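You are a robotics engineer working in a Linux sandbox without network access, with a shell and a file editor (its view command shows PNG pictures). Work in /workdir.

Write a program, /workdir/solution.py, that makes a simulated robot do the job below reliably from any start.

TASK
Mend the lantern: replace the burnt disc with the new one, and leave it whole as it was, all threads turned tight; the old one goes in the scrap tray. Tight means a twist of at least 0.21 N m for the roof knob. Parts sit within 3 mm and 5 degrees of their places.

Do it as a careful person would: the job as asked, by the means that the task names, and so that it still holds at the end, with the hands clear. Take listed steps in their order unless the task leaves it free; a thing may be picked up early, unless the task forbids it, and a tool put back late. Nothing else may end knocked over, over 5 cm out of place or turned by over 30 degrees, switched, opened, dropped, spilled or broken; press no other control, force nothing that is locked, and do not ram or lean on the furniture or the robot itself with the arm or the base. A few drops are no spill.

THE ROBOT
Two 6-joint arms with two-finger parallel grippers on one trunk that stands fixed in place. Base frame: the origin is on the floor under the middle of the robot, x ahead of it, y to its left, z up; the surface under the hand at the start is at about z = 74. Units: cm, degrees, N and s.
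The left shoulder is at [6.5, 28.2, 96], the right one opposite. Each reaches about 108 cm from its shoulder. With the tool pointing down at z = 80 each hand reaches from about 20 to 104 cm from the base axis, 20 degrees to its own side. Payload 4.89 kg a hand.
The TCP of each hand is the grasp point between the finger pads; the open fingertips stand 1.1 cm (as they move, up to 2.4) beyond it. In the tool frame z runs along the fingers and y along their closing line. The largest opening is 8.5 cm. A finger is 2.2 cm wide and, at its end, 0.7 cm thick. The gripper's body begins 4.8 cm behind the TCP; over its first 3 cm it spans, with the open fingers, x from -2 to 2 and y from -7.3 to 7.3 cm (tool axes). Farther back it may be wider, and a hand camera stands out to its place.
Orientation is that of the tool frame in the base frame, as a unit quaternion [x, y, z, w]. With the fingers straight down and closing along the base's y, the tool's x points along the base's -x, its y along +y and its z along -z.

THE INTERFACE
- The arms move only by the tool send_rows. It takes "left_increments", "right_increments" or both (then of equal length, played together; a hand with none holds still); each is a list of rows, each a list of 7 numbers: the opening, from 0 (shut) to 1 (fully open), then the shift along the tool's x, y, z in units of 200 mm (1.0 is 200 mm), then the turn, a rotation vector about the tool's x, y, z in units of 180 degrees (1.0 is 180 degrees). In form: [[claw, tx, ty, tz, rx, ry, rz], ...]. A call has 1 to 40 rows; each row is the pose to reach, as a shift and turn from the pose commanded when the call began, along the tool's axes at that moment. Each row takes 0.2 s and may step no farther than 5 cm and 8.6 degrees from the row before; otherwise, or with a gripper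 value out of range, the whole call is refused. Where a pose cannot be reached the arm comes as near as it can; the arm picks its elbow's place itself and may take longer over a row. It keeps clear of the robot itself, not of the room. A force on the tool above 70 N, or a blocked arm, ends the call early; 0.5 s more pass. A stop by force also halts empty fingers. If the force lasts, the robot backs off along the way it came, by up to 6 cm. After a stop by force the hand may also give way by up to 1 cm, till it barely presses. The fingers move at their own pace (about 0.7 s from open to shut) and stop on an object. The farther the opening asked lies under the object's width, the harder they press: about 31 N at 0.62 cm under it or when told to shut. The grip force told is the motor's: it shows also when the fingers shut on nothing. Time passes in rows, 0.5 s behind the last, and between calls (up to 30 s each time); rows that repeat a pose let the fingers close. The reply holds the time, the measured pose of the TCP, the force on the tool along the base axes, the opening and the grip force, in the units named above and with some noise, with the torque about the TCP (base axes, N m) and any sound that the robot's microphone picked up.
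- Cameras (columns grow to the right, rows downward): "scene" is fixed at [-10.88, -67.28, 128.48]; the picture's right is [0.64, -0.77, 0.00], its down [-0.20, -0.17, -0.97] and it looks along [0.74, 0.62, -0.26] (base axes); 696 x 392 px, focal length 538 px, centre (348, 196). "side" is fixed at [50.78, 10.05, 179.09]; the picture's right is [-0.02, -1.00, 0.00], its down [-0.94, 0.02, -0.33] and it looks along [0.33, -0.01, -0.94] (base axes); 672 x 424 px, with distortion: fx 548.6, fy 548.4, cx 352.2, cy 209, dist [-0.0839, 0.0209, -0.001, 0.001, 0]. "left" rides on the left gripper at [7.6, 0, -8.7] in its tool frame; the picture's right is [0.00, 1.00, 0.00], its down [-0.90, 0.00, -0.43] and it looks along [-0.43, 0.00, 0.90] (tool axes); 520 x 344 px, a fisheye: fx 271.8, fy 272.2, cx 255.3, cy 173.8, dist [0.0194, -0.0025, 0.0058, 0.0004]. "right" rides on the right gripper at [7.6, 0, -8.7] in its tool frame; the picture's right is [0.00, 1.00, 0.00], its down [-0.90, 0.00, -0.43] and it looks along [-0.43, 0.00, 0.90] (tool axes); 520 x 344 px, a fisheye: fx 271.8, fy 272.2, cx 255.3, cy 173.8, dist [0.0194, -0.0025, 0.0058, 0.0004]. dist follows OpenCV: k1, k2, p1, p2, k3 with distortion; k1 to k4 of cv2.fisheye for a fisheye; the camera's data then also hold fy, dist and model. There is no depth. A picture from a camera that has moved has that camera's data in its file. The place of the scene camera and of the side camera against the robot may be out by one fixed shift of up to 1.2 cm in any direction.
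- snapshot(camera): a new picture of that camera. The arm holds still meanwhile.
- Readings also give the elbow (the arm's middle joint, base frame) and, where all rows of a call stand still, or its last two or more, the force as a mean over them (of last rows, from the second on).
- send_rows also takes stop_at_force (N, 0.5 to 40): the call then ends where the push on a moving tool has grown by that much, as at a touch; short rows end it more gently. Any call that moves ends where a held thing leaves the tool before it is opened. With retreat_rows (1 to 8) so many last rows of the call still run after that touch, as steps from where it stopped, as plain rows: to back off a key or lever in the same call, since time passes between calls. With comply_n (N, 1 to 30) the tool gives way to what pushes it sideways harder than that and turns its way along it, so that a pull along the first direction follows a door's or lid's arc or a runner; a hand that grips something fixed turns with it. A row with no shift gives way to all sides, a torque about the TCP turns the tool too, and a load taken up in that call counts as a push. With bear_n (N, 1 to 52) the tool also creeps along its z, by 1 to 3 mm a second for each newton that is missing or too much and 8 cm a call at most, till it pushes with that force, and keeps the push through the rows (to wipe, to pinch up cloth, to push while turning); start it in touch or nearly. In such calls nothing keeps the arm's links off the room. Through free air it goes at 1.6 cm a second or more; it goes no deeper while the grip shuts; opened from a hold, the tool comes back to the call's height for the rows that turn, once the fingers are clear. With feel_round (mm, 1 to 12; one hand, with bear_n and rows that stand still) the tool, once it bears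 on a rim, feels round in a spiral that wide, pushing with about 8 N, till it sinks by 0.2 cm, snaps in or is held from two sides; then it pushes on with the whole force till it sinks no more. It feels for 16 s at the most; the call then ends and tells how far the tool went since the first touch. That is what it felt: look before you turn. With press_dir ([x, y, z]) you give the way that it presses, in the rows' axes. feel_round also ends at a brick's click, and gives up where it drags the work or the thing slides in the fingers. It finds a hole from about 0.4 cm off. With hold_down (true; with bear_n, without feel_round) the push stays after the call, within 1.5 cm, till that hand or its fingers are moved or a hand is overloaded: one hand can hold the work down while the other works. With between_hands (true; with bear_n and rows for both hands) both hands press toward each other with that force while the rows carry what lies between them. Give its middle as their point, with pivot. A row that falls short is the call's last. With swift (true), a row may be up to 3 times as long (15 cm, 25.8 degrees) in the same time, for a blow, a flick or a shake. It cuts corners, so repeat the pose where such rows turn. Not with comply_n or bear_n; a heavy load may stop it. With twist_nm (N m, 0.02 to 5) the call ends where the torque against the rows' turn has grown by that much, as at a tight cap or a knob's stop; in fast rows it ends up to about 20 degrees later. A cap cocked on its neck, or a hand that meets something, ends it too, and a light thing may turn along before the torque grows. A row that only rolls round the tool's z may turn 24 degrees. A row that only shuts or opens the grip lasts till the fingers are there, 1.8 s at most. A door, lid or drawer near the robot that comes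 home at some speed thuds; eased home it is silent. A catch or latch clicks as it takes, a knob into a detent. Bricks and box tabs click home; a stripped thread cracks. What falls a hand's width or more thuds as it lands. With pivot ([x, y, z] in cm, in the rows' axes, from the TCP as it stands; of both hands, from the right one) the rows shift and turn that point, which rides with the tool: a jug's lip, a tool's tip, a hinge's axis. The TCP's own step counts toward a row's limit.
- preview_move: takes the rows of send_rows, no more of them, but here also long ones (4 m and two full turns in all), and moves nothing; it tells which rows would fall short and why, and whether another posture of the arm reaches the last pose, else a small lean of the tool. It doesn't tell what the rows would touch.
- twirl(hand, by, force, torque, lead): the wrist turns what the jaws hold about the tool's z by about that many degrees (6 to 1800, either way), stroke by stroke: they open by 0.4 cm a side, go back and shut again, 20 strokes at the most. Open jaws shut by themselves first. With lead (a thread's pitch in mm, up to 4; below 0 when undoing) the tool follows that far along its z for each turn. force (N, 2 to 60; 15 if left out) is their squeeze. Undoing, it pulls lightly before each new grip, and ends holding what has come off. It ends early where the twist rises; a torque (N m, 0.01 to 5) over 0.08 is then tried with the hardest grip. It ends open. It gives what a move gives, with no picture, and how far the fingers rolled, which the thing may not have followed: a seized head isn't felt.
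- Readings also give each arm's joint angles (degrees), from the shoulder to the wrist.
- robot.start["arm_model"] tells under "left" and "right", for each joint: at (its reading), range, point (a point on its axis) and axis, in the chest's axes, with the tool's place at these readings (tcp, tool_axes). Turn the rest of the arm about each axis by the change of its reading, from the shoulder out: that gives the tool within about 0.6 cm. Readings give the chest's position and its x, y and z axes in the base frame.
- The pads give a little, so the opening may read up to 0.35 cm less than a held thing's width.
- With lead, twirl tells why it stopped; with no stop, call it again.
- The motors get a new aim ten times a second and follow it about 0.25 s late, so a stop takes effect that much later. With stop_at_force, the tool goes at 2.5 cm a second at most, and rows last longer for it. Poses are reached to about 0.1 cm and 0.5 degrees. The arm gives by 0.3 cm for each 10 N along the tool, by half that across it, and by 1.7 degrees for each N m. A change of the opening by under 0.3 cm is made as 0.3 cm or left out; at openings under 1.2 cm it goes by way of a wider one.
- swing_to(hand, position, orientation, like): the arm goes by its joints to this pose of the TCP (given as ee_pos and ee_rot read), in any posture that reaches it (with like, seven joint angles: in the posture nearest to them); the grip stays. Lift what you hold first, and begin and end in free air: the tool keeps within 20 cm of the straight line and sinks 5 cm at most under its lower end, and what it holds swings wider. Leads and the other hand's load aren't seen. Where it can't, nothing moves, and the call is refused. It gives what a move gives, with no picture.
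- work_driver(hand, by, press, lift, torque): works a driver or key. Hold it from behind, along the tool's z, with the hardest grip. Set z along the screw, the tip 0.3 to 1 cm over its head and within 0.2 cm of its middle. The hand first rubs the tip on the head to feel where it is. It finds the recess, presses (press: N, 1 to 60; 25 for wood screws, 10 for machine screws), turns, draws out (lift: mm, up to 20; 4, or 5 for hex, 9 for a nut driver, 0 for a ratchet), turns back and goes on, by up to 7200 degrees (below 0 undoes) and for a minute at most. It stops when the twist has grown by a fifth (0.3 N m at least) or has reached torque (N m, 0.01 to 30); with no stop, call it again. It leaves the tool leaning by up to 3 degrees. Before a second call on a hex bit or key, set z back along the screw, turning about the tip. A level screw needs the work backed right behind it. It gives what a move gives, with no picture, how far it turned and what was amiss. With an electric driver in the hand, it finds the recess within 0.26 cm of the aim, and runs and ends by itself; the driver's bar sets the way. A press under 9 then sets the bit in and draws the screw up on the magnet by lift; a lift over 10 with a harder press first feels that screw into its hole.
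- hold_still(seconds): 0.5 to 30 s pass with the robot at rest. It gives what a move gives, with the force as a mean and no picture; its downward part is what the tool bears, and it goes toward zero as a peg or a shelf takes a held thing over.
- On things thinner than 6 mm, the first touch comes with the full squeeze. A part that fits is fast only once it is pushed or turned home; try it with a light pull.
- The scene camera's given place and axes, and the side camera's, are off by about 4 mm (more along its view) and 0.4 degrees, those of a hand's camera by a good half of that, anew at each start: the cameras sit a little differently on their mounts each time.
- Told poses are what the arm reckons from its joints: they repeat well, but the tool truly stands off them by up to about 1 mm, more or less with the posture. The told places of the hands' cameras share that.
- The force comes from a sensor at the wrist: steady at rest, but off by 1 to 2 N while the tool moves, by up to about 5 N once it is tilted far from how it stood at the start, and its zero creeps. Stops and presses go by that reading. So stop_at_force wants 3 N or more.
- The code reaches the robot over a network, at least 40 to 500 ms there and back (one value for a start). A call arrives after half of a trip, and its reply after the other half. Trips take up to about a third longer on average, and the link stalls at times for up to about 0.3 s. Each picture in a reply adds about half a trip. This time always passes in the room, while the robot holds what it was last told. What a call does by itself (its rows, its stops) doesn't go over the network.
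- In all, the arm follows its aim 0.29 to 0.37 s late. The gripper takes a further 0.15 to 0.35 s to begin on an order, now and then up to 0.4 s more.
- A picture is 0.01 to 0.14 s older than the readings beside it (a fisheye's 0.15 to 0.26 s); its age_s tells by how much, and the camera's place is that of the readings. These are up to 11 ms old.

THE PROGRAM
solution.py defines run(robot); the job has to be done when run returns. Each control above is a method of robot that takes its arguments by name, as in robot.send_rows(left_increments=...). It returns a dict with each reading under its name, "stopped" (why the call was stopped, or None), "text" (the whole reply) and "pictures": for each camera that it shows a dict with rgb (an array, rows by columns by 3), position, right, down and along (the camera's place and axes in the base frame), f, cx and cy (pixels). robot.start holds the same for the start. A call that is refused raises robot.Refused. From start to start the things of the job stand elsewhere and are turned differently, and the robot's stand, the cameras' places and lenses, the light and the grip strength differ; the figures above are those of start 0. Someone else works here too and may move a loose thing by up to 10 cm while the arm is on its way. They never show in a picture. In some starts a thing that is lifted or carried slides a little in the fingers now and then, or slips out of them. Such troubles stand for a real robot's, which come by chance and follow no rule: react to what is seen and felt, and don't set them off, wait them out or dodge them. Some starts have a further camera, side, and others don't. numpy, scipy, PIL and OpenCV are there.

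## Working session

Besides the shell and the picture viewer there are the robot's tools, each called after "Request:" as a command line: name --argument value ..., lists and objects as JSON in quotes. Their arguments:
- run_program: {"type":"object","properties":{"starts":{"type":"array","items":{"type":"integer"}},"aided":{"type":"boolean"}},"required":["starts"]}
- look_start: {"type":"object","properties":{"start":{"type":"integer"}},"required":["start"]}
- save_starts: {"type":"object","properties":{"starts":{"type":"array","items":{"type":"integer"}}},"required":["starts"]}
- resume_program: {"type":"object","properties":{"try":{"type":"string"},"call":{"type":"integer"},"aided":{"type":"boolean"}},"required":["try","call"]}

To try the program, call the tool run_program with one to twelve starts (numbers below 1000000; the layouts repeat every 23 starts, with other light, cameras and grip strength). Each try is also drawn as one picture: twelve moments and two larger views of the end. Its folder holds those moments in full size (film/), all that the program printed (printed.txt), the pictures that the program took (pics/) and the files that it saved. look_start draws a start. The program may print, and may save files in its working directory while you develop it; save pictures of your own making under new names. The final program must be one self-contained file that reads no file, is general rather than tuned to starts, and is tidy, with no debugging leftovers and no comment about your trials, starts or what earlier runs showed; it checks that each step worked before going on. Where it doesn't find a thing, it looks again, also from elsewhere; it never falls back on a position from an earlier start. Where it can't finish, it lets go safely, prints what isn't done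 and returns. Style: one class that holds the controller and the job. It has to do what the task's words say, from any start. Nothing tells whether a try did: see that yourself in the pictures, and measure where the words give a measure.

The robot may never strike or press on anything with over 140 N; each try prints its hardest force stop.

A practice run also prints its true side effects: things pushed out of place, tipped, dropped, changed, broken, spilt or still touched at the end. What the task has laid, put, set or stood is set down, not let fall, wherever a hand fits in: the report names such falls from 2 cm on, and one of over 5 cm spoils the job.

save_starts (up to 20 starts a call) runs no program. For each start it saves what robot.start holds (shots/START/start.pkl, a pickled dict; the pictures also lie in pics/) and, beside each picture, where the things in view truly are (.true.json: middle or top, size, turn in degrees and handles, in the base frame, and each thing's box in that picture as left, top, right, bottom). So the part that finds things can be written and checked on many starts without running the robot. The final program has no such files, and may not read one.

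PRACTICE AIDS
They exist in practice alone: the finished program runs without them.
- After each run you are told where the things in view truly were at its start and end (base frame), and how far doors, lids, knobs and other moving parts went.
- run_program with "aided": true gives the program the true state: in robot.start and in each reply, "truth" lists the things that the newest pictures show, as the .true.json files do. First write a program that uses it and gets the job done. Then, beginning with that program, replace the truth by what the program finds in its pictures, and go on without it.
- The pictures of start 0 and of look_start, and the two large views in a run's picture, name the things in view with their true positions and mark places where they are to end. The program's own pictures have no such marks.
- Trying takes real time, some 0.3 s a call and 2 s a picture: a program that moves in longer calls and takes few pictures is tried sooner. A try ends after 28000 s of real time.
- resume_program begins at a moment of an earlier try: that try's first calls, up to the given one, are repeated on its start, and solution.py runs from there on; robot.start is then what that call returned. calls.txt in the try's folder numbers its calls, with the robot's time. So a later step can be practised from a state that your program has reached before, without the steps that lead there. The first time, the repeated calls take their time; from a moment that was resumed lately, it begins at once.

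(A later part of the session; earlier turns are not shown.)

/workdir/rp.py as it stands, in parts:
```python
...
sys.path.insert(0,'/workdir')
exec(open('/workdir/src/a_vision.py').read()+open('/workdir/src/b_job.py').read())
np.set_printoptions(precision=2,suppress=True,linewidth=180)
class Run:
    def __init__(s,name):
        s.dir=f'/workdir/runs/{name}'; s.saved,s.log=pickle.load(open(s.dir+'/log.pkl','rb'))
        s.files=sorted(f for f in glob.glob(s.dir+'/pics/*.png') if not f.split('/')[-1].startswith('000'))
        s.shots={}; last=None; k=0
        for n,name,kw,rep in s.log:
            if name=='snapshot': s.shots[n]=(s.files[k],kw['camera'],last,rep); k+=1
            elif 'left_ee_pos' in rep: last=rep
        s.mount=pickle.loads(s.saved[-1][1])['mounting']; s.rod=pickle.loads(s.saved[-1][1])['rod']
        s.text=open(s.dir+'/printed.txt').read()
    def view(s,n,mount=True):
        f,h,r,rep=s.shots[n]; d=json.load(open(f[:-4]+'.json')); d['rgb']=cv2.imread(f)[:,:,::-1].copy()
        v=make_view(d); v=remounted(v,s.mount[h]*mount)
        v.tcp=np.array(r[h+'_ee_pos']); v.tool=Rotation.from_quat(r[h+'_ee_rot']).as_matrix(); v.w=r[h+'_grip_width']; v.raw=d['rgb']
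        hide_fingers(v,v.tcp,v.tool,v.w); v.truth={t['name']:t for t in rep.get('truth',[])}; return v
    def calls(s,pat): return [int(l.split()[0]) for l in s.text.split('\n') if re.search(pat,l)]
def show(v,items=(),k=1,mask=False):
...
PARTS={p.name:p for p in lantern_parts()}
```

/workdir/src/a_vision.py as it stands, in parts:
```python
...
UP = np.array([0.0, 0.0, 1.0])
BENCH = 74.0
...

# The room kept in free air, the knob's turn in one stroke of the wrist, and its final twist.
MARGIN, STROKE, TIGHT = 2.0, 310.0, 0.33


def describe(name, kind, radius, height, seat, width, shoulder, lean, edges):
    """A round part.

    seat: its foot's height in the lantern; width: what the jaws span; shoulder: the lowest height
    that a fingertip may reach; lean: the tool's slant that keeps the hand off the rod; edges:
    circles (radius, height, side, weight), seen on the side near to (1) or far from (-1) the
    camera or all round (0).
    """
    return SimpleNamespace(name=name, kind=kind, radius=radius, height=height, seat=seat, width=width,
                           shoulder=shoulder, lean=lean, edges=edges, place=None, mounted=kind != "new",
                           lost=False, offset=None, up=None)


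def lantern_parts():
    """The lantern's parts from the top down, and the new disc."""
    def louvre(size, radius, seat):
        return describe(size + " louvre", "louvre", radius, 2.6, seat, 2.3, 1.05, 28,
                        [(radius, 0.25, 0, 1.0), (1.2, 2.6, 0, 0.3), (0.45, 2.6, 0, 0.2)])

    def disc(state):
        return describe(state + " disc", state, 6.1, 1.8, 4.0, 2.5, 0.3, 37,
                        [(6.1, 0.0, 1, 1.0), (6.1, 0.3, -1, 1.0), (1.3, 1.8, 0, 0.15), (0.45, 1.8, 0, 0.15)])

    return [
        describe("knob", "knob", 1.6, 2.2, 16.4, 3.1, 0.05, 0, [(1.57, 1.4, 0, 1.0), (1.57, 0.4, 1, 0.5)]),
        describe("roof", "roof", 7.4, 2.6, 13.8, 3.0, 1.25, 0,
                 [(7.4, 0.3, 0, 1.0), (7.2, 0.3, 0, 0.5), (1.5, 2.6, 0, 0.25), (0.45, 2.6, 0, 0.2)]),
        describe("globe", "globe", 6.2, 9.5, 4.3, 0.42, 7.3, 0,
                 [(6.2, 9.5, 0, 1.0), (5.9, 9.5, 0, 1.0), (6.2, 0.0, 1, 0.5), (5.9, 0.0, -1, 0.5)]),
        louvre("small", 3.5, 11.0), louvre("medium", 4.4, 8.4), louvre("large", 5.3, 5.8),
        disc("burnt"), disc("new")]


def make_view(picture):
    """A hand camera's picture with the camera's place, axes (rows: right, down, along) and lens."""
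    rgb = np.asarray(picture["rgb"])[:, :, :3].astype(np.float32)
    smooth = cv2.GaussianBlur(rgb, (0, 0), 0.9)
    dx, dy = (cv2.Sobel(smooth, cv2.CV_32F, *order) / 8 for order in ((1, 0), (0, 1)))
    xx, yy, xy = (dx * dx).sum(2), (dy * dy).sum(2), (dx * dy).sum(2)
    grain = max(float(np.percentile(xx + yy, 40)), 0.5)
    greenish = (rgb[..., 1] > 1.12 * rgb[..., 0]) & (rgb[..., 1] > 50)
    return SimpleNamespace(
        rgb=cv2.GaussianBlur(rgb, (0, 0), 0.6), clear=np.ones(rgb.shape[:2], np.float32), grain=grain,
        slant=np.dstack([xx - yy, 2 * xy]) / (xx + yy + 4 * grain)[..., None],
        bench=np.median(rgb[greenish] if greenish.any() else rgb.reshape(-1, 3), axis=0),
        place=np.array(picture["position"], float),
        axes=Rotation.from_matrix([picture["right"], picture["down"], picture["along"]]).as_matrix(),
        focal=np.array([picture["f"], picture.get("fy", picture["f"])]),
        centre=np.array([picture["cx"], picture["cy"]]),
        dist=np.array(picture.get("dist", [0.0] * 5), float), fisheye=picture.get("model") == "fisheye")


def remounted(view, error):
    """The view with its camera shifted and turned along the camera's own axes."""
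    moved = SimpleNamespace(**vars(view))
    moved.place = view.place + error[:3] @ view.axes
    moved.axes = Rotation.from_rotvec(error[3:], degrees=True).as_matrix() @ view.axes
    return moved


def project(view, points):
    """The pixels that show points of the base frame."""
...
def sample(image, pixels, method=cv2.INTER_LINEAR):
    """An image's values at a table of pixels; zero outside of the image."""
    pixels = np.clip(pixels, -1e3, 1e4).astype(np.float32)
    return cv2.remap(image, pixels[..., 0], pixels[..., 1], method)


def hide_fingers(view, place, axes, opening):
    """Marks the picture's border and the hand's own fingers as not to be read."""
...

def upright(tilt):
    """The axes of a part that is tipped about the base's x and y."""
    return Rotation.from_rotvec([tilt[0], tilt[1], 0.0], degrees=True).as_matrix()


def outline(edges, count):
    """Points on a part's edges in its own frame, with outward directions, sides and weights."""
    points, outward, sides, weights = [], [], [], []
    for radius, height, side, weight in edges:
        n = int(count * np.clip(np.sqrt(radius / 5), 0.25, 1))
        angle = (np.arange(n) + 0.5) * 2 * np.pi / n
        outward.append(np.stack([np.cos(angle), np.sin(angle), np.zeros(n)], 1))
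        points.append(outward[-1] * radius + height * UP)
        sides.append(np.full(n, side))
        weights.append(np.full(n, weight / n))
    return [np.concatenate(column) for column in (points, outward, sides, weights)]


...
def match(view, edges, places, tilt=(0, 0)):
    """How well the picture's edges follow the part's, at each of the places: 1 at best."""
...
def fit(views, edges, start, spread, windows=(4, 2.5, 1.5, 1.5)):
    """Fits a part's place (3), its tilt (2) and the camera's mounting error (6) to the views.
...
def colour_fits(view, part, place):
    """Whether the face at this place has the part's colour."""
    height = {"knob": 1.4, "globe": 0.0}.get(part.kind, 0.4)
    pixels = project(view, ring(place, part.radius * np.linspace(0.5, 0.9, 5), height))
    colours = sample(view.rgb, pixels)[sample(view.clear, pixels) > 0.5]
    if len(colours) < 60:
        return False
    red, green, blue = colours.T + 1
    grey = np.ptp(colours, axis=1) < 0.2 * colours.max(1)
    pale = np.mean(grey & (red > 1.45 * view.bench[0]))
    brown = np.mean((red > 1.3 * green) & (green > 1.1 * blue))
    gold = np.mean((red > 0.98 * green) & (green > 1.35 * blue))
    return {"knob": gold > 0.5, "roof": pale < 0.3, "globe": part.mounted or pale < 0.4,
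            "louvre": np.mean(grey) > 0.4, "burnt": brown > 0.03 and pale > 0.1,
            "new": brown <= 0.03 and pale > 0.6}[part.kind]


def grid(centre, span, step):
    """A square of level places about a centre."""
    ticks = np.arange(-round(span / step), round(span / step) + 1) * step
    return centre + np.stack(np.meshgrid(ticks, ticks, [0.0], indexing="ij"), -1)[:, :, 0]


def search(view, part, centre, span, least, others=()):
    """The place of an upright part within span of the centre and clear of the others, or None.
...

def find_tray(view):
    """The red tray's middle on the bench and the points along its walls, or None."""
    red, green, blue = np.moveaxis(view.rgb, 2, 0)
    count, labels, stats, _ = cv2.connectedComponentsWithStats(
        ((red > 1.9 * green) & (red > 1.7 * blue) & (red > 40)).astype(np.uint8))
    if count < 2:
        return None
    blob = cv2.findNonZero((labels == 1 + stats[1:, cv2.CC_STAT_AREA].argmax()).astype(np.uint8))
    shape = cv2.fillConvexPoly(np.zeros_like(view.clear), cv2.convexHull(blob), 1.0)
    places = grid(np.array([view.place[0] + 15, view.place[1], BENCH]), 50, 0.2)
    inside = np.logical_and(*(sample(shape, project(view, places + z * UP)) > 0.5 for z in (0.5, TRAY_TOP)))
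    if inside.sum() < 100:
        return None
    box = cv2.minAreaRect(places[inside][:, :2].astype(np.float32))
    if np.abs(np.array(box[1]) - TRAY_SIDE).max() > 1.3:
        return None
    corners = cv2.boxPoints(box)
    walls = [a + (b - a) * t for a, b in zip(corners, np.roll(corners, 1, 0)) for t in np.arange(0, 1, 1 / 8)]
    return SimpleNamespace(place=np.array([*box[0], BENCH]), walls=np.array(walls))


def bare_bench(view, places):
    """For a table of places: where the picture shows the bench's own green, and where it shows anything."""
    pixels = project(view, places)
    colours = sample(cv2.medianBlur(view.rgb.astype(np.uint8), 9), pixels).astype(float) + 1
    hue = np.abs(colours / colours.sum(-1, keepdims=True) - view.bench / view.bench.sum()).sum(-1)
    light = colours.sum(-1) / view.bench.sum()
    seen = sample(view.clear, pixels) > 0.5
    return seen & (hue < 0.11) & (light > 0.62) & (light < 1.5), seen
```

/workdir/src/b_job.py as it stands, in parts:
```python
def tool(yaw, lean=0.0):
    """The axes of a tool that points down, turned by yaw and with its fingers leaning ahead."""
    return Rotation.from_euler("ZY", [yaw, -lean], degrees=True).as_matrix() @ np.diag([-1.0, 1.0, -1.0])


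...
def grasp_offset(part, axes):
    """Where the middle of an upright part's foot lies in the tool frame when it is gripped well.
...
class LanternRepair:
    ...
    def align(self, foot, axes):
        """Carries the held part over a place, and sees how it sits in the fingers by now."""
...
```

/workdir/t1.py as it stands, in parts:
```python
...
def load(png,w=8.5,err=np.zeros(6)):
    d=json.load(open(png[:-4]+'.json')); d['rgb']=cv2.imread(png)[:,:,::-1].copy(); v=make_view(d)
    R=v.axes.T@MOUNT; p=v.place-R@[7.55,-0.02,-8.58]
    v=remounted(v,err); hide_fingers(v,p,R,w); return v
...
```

View /workdir/v/a.png

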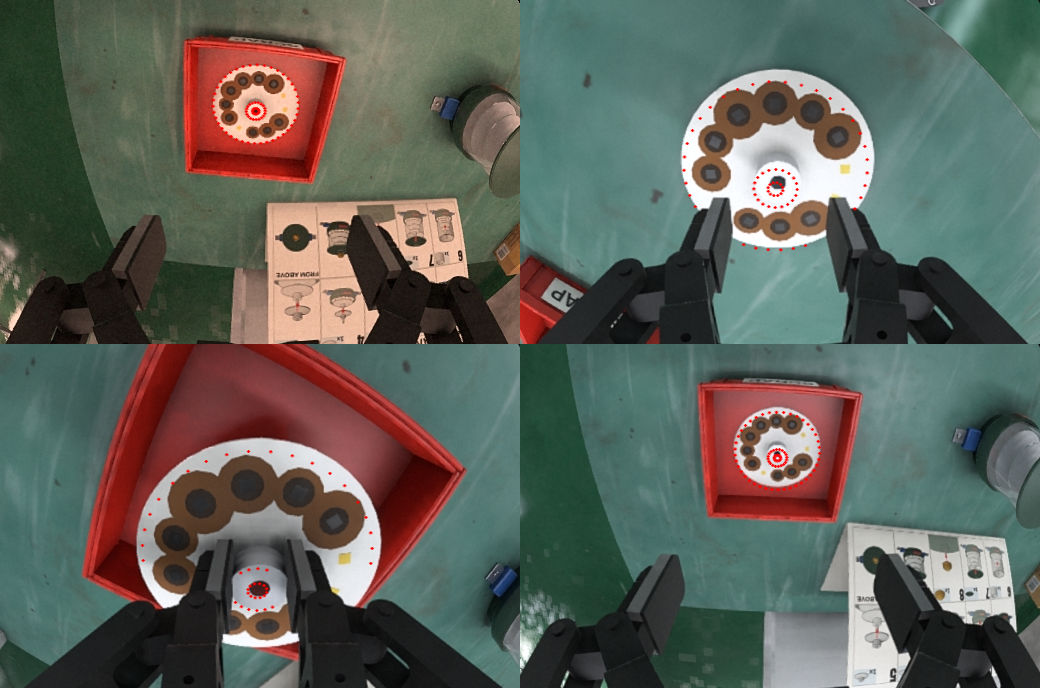

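```bash
cd /workdir && ls shots/0 shots/0/pics | head -20; cat > t7.py <<'E'
from rp import *
rows=[]
for s in range(20):
    st=pickle.load(open(f'shots/{s}/start.pkl','rb'))
    for h in ('left','right'):
        v=make_view(st['pictures'][h]); pl=np.array(st[h+'_ee_pos']); ax=Rotation.from_quat(st[h+'_ee_rot']).as_matrix()
        hide_fingers(v,pl,ax,st[h+'_grip_width'])
        m=cv2.erode((v.clear<.5).astype(np.uint8),np.ones((15,15),np.uint8))>0
        c=v.rgb[m]; lum=c.sum(1); dark=c[lum<np.percentile(lum,60)]
        f=dark.mean(0)
        print(s,h[0],f.round(),(f/f.mean()).round(2),v.bench.round(),(v.bench/v.bench[1]).round(2)[[0,2]],((v.bench/f)/(v.bench/f)[1]).round(2)[[0,2]], end=' || ' if h=='left' else '\n')
E
python3 t7.py
```

```text
shots/0:
pics
start.pkl

shots/0/pics:
000_left.json
000_left.png
000_left.true.json
000_right.json
000_right.png
000_right.true.json
000_scene.json
000_scene.png
000_scene.true.json
000_side.json
000_side.png
000_side.true.json
0 l [43. 45. 41.] [1.   1.04 0.95] [105. 151. 135.] [0.7  0.89] [0.72 0.98] || 0 r [51. 58. 54.] [0.94 1.07 0.99] [110. 159. 147.] [0.69 0.92] [0.79 1.  ]
1 l [31. 35. 34.] [0.93 1.05 1.02] [ 90. 134. 124.] [0.67 0.93] [0.76 0.96] || 1 r [40. 44. 40.] [0.97 1.06 0.97] [ 94. 132. 119.] [0.71 0.9 ] [0.78 0.98]
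2 l [41. 45. 42.] [0.97 1.04 0.99] [ 86. 129. 118.] [0.67 0.91] [0.72 0.97] || 2 r [37. 42. 38.] [0.95 1.08 0.97] [ 94. 133. 120.] [0.71 0.9 ] [0.8 1. ]
3 l [47. 48. 45.] [1.   1.04 0.96] [ 98. 138. 123.] [0.71 0.89] [0.73 0.96] || 3 r [47. 39. 31.] [1.2 1.  0.8] [53. 79. 52.] [0.67 0.66] [0.56 0.83]
4 l [35. 37. 35.] [0.98 1.04 0.98] [ 96. 139. 128.] [0.69 0.92] [0.73 0.97] || 4 r [36. 41. 39.] [0.93 1.06 1.01] [ 96. 139. 131.] [0.69 0.94] [0.79 0.99]
5 l [33. 34. 32.] [1.   1.04 0.97] [ 84. 121. 111.] [0.69 0.92] [0.72 0.98] || 5 r [48. 49. 43.] [1.03 1.05 0.92] [114. 149. 131.] [0.77 0.88] [0.78 1.  ]
6 l [42. 43. 41.] [0.99 1.03 0.97] [ 96. 141. 133.] [0.68 0.94] [0.71 1.  ] || 6 r [39. 44. 41.] [0.93 1.07 1.  ] [ 94. 135. 127.] [0.7  0.94] [0.8  1.02]
7 l [39. 39. 37.] [1.01 1.02 0.98] [ 85. 126. 118.] [0.67 0.94] [0.68 0.98] || 7 r [38. 42. 39.] [0.95 1.06 0.99] [ 93. 135. 125.] [0.69 0.93] [0.77 0.99]
8 l [50. 49. 48.] [1.02 1.01 0.98] [101. 143. 134.] [0.71 0.94] [0.7  0.97] || 8 r [38. 44. 42.] [0.93 1.06 1.02] [ 89. 132. 124.] [0.67 0.94] [0.77 0.98]
9 l [46. 43. 38.] [1.08 1.01 0.9 ] [109. 144. 126.] [0.76 0.88] [0.71 0.98] || 9 r [41. 47. 43.] [0.94 1.07 0.99] [ 98. 140. 128.] [0.7  0.91] [0.8  0.99]
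10 l [36. 40. 39.] [0.93 1.05 1.02] [ 85. 131. 123.] [0.65 0.94] [0.73 0.96] || 10 r [38. 44. 43.] [0.91 1.06 1.03] [ 85. 128. 122.] [0.66 0.95] [0.77 0.97]
11 l [43. 46. 43.] [0.98 1.04 0.98] [101. 144. 134.] [0.7  0.93] [0.74 0.99] || 11 r [32. 35. 33.] [0.96 1.05 0.99] [ 84. 123. 115.] [0.68 0.93] [0.74 0.99]
12 l [46. 47. 44.] [1.01 1.03 0.96] [110. 159. 144.] [0.69 0.91] [0.71 0.97] || 12 r [31. 33. 31.] [0.99 1.05 0.97] [ 75. 107.  98.] [0.7  0.92] [0.74 0.99]
13 l [43. 44. 40.] [1.02 1.04 0.94] [105. 142. 124.] [0.74 0.87] [0.76 0.97] || 13 r [38. 39. 37.] [1.   1.03 0.97] [ 86. 119. 103.] [0.72 0.87] [0.75 0.92]
14 l [39. 40. 38.] [1.   1.03 0.97] [ 91. 132. 119.] [0.69 0.9 ] [0.71 0.96] || 14 r [43. 50. 45.] [0.94 1.08 0.98] [ 83. 125. 113.] [0.66 0.9 ] [0.76 0.99]
15 l [46. 45. 42.] [1.04 1.01 0.95] [100. 142. 128.] [0.7 0.9] [0.69 0.96] || 15 r [35. 40. 38.] [0.92 1.07 1.01] [ 79. 118. 110.] [0.67 0.93] [0.77 0.99]
16 l [32. 34. 32.] [0.98 1.04 0.99] [ 86. 125. 113.] [0.69 0.9 ] [0.73 0.95] || 16 r [44. 52. 47.] [0.93 1.09 0.98] [ 92. 134. 115.] [0.69 0.86] [0.8  0.95]
17 l [52. 55. 51.] [0.98 1.04 0.98] [118. 166. 152.] [0.71 0.92] [0.76 0.98] || 17 r [47. 55. 50.] [0.93 1.08 0.99] [106. 153. 139.] [0.69 0.91] [0.8 1. ]
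18 l [41. 42. 39.] [1.   1.04 0.96] [103. 147. 133.] [0.7 0.9] [0.72 0.98] || 18 r [43. 46. 44.] [0.97 1.04 0.99] [ 96. 138. 128.] [0.7  0.93] [0.75 0.97]
19 l [41. 41. 37.] [1.03 1.03 0.95] [ 88. 127. 116.] [0.69 0.91] [0.69 0.99] || 19 r [30. 33. 31.] [0.96 1.05 0.99] [ 78. 115. 106.] [0.68 0.92] [0.73 0.97]
```

```bash
cd /workdir && cp -r src src_v1 && python3 - <<'E'
import re
p='src/a_vision.py'; s=open(p).read()
def rep(a,b):
    global s
    assert s.count(a)==1,(s.count(a),a); s=s.replace(a,b)
rep('''# The room kept in free air, the knob's turn in one stroke of the wrist, and its final twist.
MARGIN, STROKE, TIGHT = 2.0, 310.0, 0.33
''','''# The room kept in free air, and how far someone else may shift a loose thing.
MARGIN, DRIFT = 2.0, 10.0
# The knob's turn in one stroke of the wrist, and its final twist.
STROKE, TIGHT = 310.0, 0.33
''')
rep('''def describe(name, kind, radius, height, seat, width, shoulder, lean, edges):''','''def describe(name, kind, radius, height, seat, width, shoulder, lean, berth, edges):''')
rep('''    that a fingertip may reach; lean: the tool's slant that keeps the hand off the rod; edges:
    circles (radius, height, side, weight), seen on the side near to (1) or far from (-1) the
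    camera or all round (0).
''','''    that a fingertip may reach; lean: the tool's slant that keeps the hand off the rod; berth: where
    it is best parked, from the rod; edges: circles (radius, height, side, weight), seen on the side
    near to (1) or far from (-1) the camera or all round (0).
''')
rep('''                           shoulder=shoulder, lean=lean, edges=edges, place=None, mounted=kind != "new",
                           lost=False, offset=None, up=None)''','''                           shoulder=shoulder, lean=lean, berth=np.array([*berth, 0.0]), edges=edges,
                           place=None, mounted=kind != "new", lost=False, offset=None, up=None)''')
rep('''    def louvre(size, radius, seat):
        return describe(size + " louvre", "louvre", radius, 2.6, seat, 2.3, 1.05, 28,''','''    def louvre(size, radius, seat, berth):
        return describe(size + " louvre", "louvre", radius, 2.6, seat, 2.3, 1.05, 28, berth,''')
rep('''6.1, 1.8, 4.0, 2.5, 0.3, 37,''','''6.1, 1.8, 4.0, 2.5, 0.3, 37, (-20, -18),''')
rep('''3.1, 0.05, 0, [(1.57''','''3.1, 0.05, 0, (-8, 46), [(1.57''')
rep('''3.0, 1.25, 0,\n''','''3.0, 1.25, 0, (-26, 12),\n''')
rep('''0.42, 7.3, 0,\n''','''0.42, 7.3, 0, (-25, 42),\n''')
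rep('''        louvre("small", 3.5, 11.0), louvre("medium", 4.4, 8.4), louvre("large", 5.3, 5.8),''','''        louvre("small", 3.5, 11.0, (-2, 35)), louvre("medium", 4.4, 8.4, (-13, 22)),
        louvre("large", 5.3, 5.8, (2, 22)),''')
rep('''def make_view(picture):
    """A hand camera's picture with the camera's place, axes (rows: right, down, along) and lens."""
    rgb = np.asarray(picture["rgb"])[:, :, :3].astype(np.float32)
''','''def make_view(picture, gains=1.0):
    """A hand camera's picture with the camera's place, axes (rows: right, down, along) and lens."""
    rgb = np.minimum(np.asarray(picture["rgb"])[:, :, :3] * gains, 255).astype(np.float32)
''')
rep('''    greenish = (rgb[..., 1] > 1.12 * rgb[..., 0]) & (rgb[..., 1] > 50)
    return SimpleNamespace(''','''    return SimpleNamespace(''')
rep('''        bench=np.median(rgb[greenish] if greenish.any() else rgb.reshape(-1, 3), axis=0),
''','')
rep('''def upright(tilt):''','''def white_balance(view):
    """The colour gains that make the hand's own fingers look as grey as they are."""
    fingers = view.rgb[cv2.erode(1 - view.clear, np.ones((15, 15), np.uint8)) > 0.5]
    colour = fingers[fingers.sum(1) <= np.percentile(fingers.sum(1), 60)].mean(0) + 1
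    return (np.array([0.98, 1.04, 0.98]) * colour.mean() / colour) ** 0.85


def bench_colour(view):
    """The bench's green as this picture shows it."""
    pixels = project(view, grid(np.array([75.0, 20.0, BENCH]), 60, 1.0)[36:-36])
    colours = sample(view.rgb, pixels)[sample(view.clear, pixels) > 0.5]
    green = colours[colours[:, 1] > 1.12 * colours[:, 0]]
    return np.median(green if len(green) else view.rgb.reshape(-1, 3), axis=0)


def upright(tilt):''')
rep('''red > 1.45 * view.bench[0]''','''red > 1.45 * bench_colour(view)[0]''')
rep('''    """For a table of places: where the picture shows the bench's own green, and where it shows anything."""
    pixels = project(view, places)
''','''    """For a table of places: where the picture shows the bench's own green."""
    pixels, bench = project(view, places), bench_colour(view)
''')
rep('''view.bench / view.bench.sum()''','''bench / bench.sum()''')
rep('''    light = colours.sum(-1) / view.bench.sum()
    seen = sample(view.clear, pixels) > 0.5
    return seen & (hue < 0.11) & (light > 0.62) & (light < 1.5), seen''','''    light = colours.sum(-1) / bench.sum()
    return (sample(view.clear, pixels) > 0.5) & (hue < 0.11) & (light > 0.62) & (light < 1.5)''')
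rep('''def find_tray(view):''','''def fit_mounting(views, edges, near):
    """Fits the camera's mounting error and a part's place to views of a part whose height is known.

    Gives both, and the poorest match among the views.
    """
    places, guesses = grid(near, 1.8, 0.15), []
    for depth in np.arange(-1.5, 1.6, 0.25):
        error = np.array([0, 0, depth, 0, 0, 0])
        scores = np.array([match(remounted(view, error), edges, places.reshape(-1, 3)) for view in views])
        guesses.append((scores.max(1).sum(), [*places.reshape(-1, 3)[scores.argmax(1)].mean(0), 0, 0, *error]))
    state = fit(views, edges, max(guesses)[1], [0.5, 0.5, 0.03, 0, 0] + [0.3] * 3 + [0.2] * 3,
                (10, 7, 4, 2.5, 1.5, 1.5)[4 - len(views):])
    return state[5:], state[:3], min(match(remounted(view, state[5:]), edges, state[:3])[0] for view in views)


def fit_held(view, part, foot, up, closing):
    """The foot and the upward axis of a held part, which may have slid down or swung between the fingers."""
    ahead, guesses = np.cross(closing, UP), []
    slides = np.array([x * ahead - z * UP for x in np.arange(-0.6, 0.61, 0.1) for z in np.arange(-0.6, 1.81, 0.1)])
    for swing in range(-10, 11, 2):
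        tilt = tilt_of(Rotation.from_rotvec(swing * closing, degrees=True).apply(up))
        scores = (match(view, part.edges, foot + slides, tilt)
                  - 0.08 * np.linalg.norm(slides, axis=1) - 0.01 * abs(swing))
        guesses.append((scores.max(), [*foot + slides[scores.argmax()], *tilt]))
    state = fit([view], part.edges, max(guesses)[1], [0.3, 0.3, 0.3, 2, 2], (3, 2, 1.5, 1.5))
    return state[:3], upright(state[3:5])[:, 2]


def find_tray(view):''')
rep('''def outline(edges, count):''','''def tilt_of(up):
    """The turns about the base's x and y that tip an upright part's axis to this one."""
    return np.degrees(np.arctan2(np.hypot(*up[:2]), up[2])) * np.array([-up[1], up[0]]) / (np.hypot(*up[:2]) + 1e-9)


def outline(edges, count):''')
open(p,'w').write(s)
p='rp.py'; s=open(p).read()
rep("v=make_view(d); v=remounted","v=make_view(d,s.gains(h)); v=remounted")
rep("    def calls(s,pat)","""    def gains(s,h):
        f=s.dir+f'/pics/000_{h}.png'; d=json.load(open(f[:-4]+'.json')); d['rgb']=cv2.imread(f)[:,:,::-1].copy(); v=make_view(d)
        ax=v.axes.T@np.array([[0,1,0],[-.9,0,-.43],[-.43,0,.9]]); hide_fingers(v,v.place-ax@[7.6,0,-8.7],ax,8.5); return white_balance(v)
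    def calls(s,pat)""")
rep("s.text=open(s.dir+'/printed.txt').read()","s.text=open((glob.glob(s.dir+'/dev.txt')+[s.dir+'/printed.txt'])[0]).read()")
open(p,'w').write(s)
E
cat > t8.py <<'E'
from rp import *
import collections,time
NM={'knob': 'roof knob', 'roof': 'lantern roof', 'globe': 'lantern globe'}
R=collections.defaultdict(list)
for d in sorted(glob.glob('runs/012_start*')):
    r=Run(d[5:]); cur=None
    for l in r.text.split('\n'):
        m=re.search(r' take\(([a-z ]+),',l)
        if m: cur=PARTS[m.group(1)]
        if ' align(' in l:
            n=int(l.split()[0]); v=r.view(n)
            if r.shots[n][1]=='right': continue
            t=v.truth.get(NM.get(cur.name,cur.name)); true=np.array(t['centre'])-[0,0,cur.height/2]
            t0=time.time(); foot,up=fit_held(v,cur,v.tcp+v.tool@grasp_offset(cur,v.tool),UP,v.tool[:,1])
            off=(foot-v.tcp)@v.tool
            if cur.kind!='globe': off[1]=0
            e=v.tcp+v.tool@off-true; tl=np.degrees(up@np.cross(v.tool[:,1],UP))
            R[cur.kind].append([*(e@tool(np.degrees(np.arctan2(-v.tool[0,1],v.tool[1,1])))),tl,match(v,cur.edges,foot,tilt_of(up))[0]])
            if np.abs(e).max()>0.22 or abs(tl)>2 or t['tilt']>1: print(d[9:],n,cur.name,e,'tilt %.1f true %d'%(tl,t['tilt']),'slide',off-grasp_offset(cur,v.tool),'%.2fs'%(time.time()-t0))
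for k,v in R.items(): v=np.array(v); print(k,len(v),v.mean(0),v.std(0),v[:,4].min().round(2))
E
python3 t8.py
```

```text
start11 100 large louvre [0.1  0.   0.04] tilt -1.6 true 2 slide [-0.03 -0.   -0.01] 0.06s
start11 248 knob [-0.08  0.2  -0.1 ] tilt -2.2 true 1 slide [-0.17  0.    0.15] 0.04s
start13 216 knob [-0.12  0.13 -0.23] tilt -2.9 true 0 slide [-0.2  -0.    0.22] 0.04s
start14 141 new disc [-0.01  0.    0.02] tilt 1.7 true 2 slide [0.57 0.   0.44] 0.08s
start9 124 new disc [0.24 0.   0.01] tilt 2.5 true 1 slide [-0.13  0.01  0.19] 0.08s
knob 22 [-0.08 -0.    0.03 -0.73  0.75] [0.07 0.07 0.08 0.82 0.04] 0.67
roof 22 [-0.04 -0.   -0.03 -0.13  0.8 ] [0.04 0.06 0.04 0.28 0.06] 0.64
globe 22 [-0.01 -0.02  0.01  0.26  0.61] [0.05 0.03 0.04 0.2  0.11] 0.42
louvre 65 [ 0.02  0.   -0.05 -0.12  0.83] [0.06 0.06 0.03 0.38 0.09] 0.62
burnt 11 [-0.02 -0.01 -0.03 -0.04  0.92] [0.07 0.07 0.04 0.17 0.04] 0.85
new 11 [-0.04  0.   -0.02  0.4   0.82] [0.08 0.06 0.03 0.86 0.08] 0.63
```

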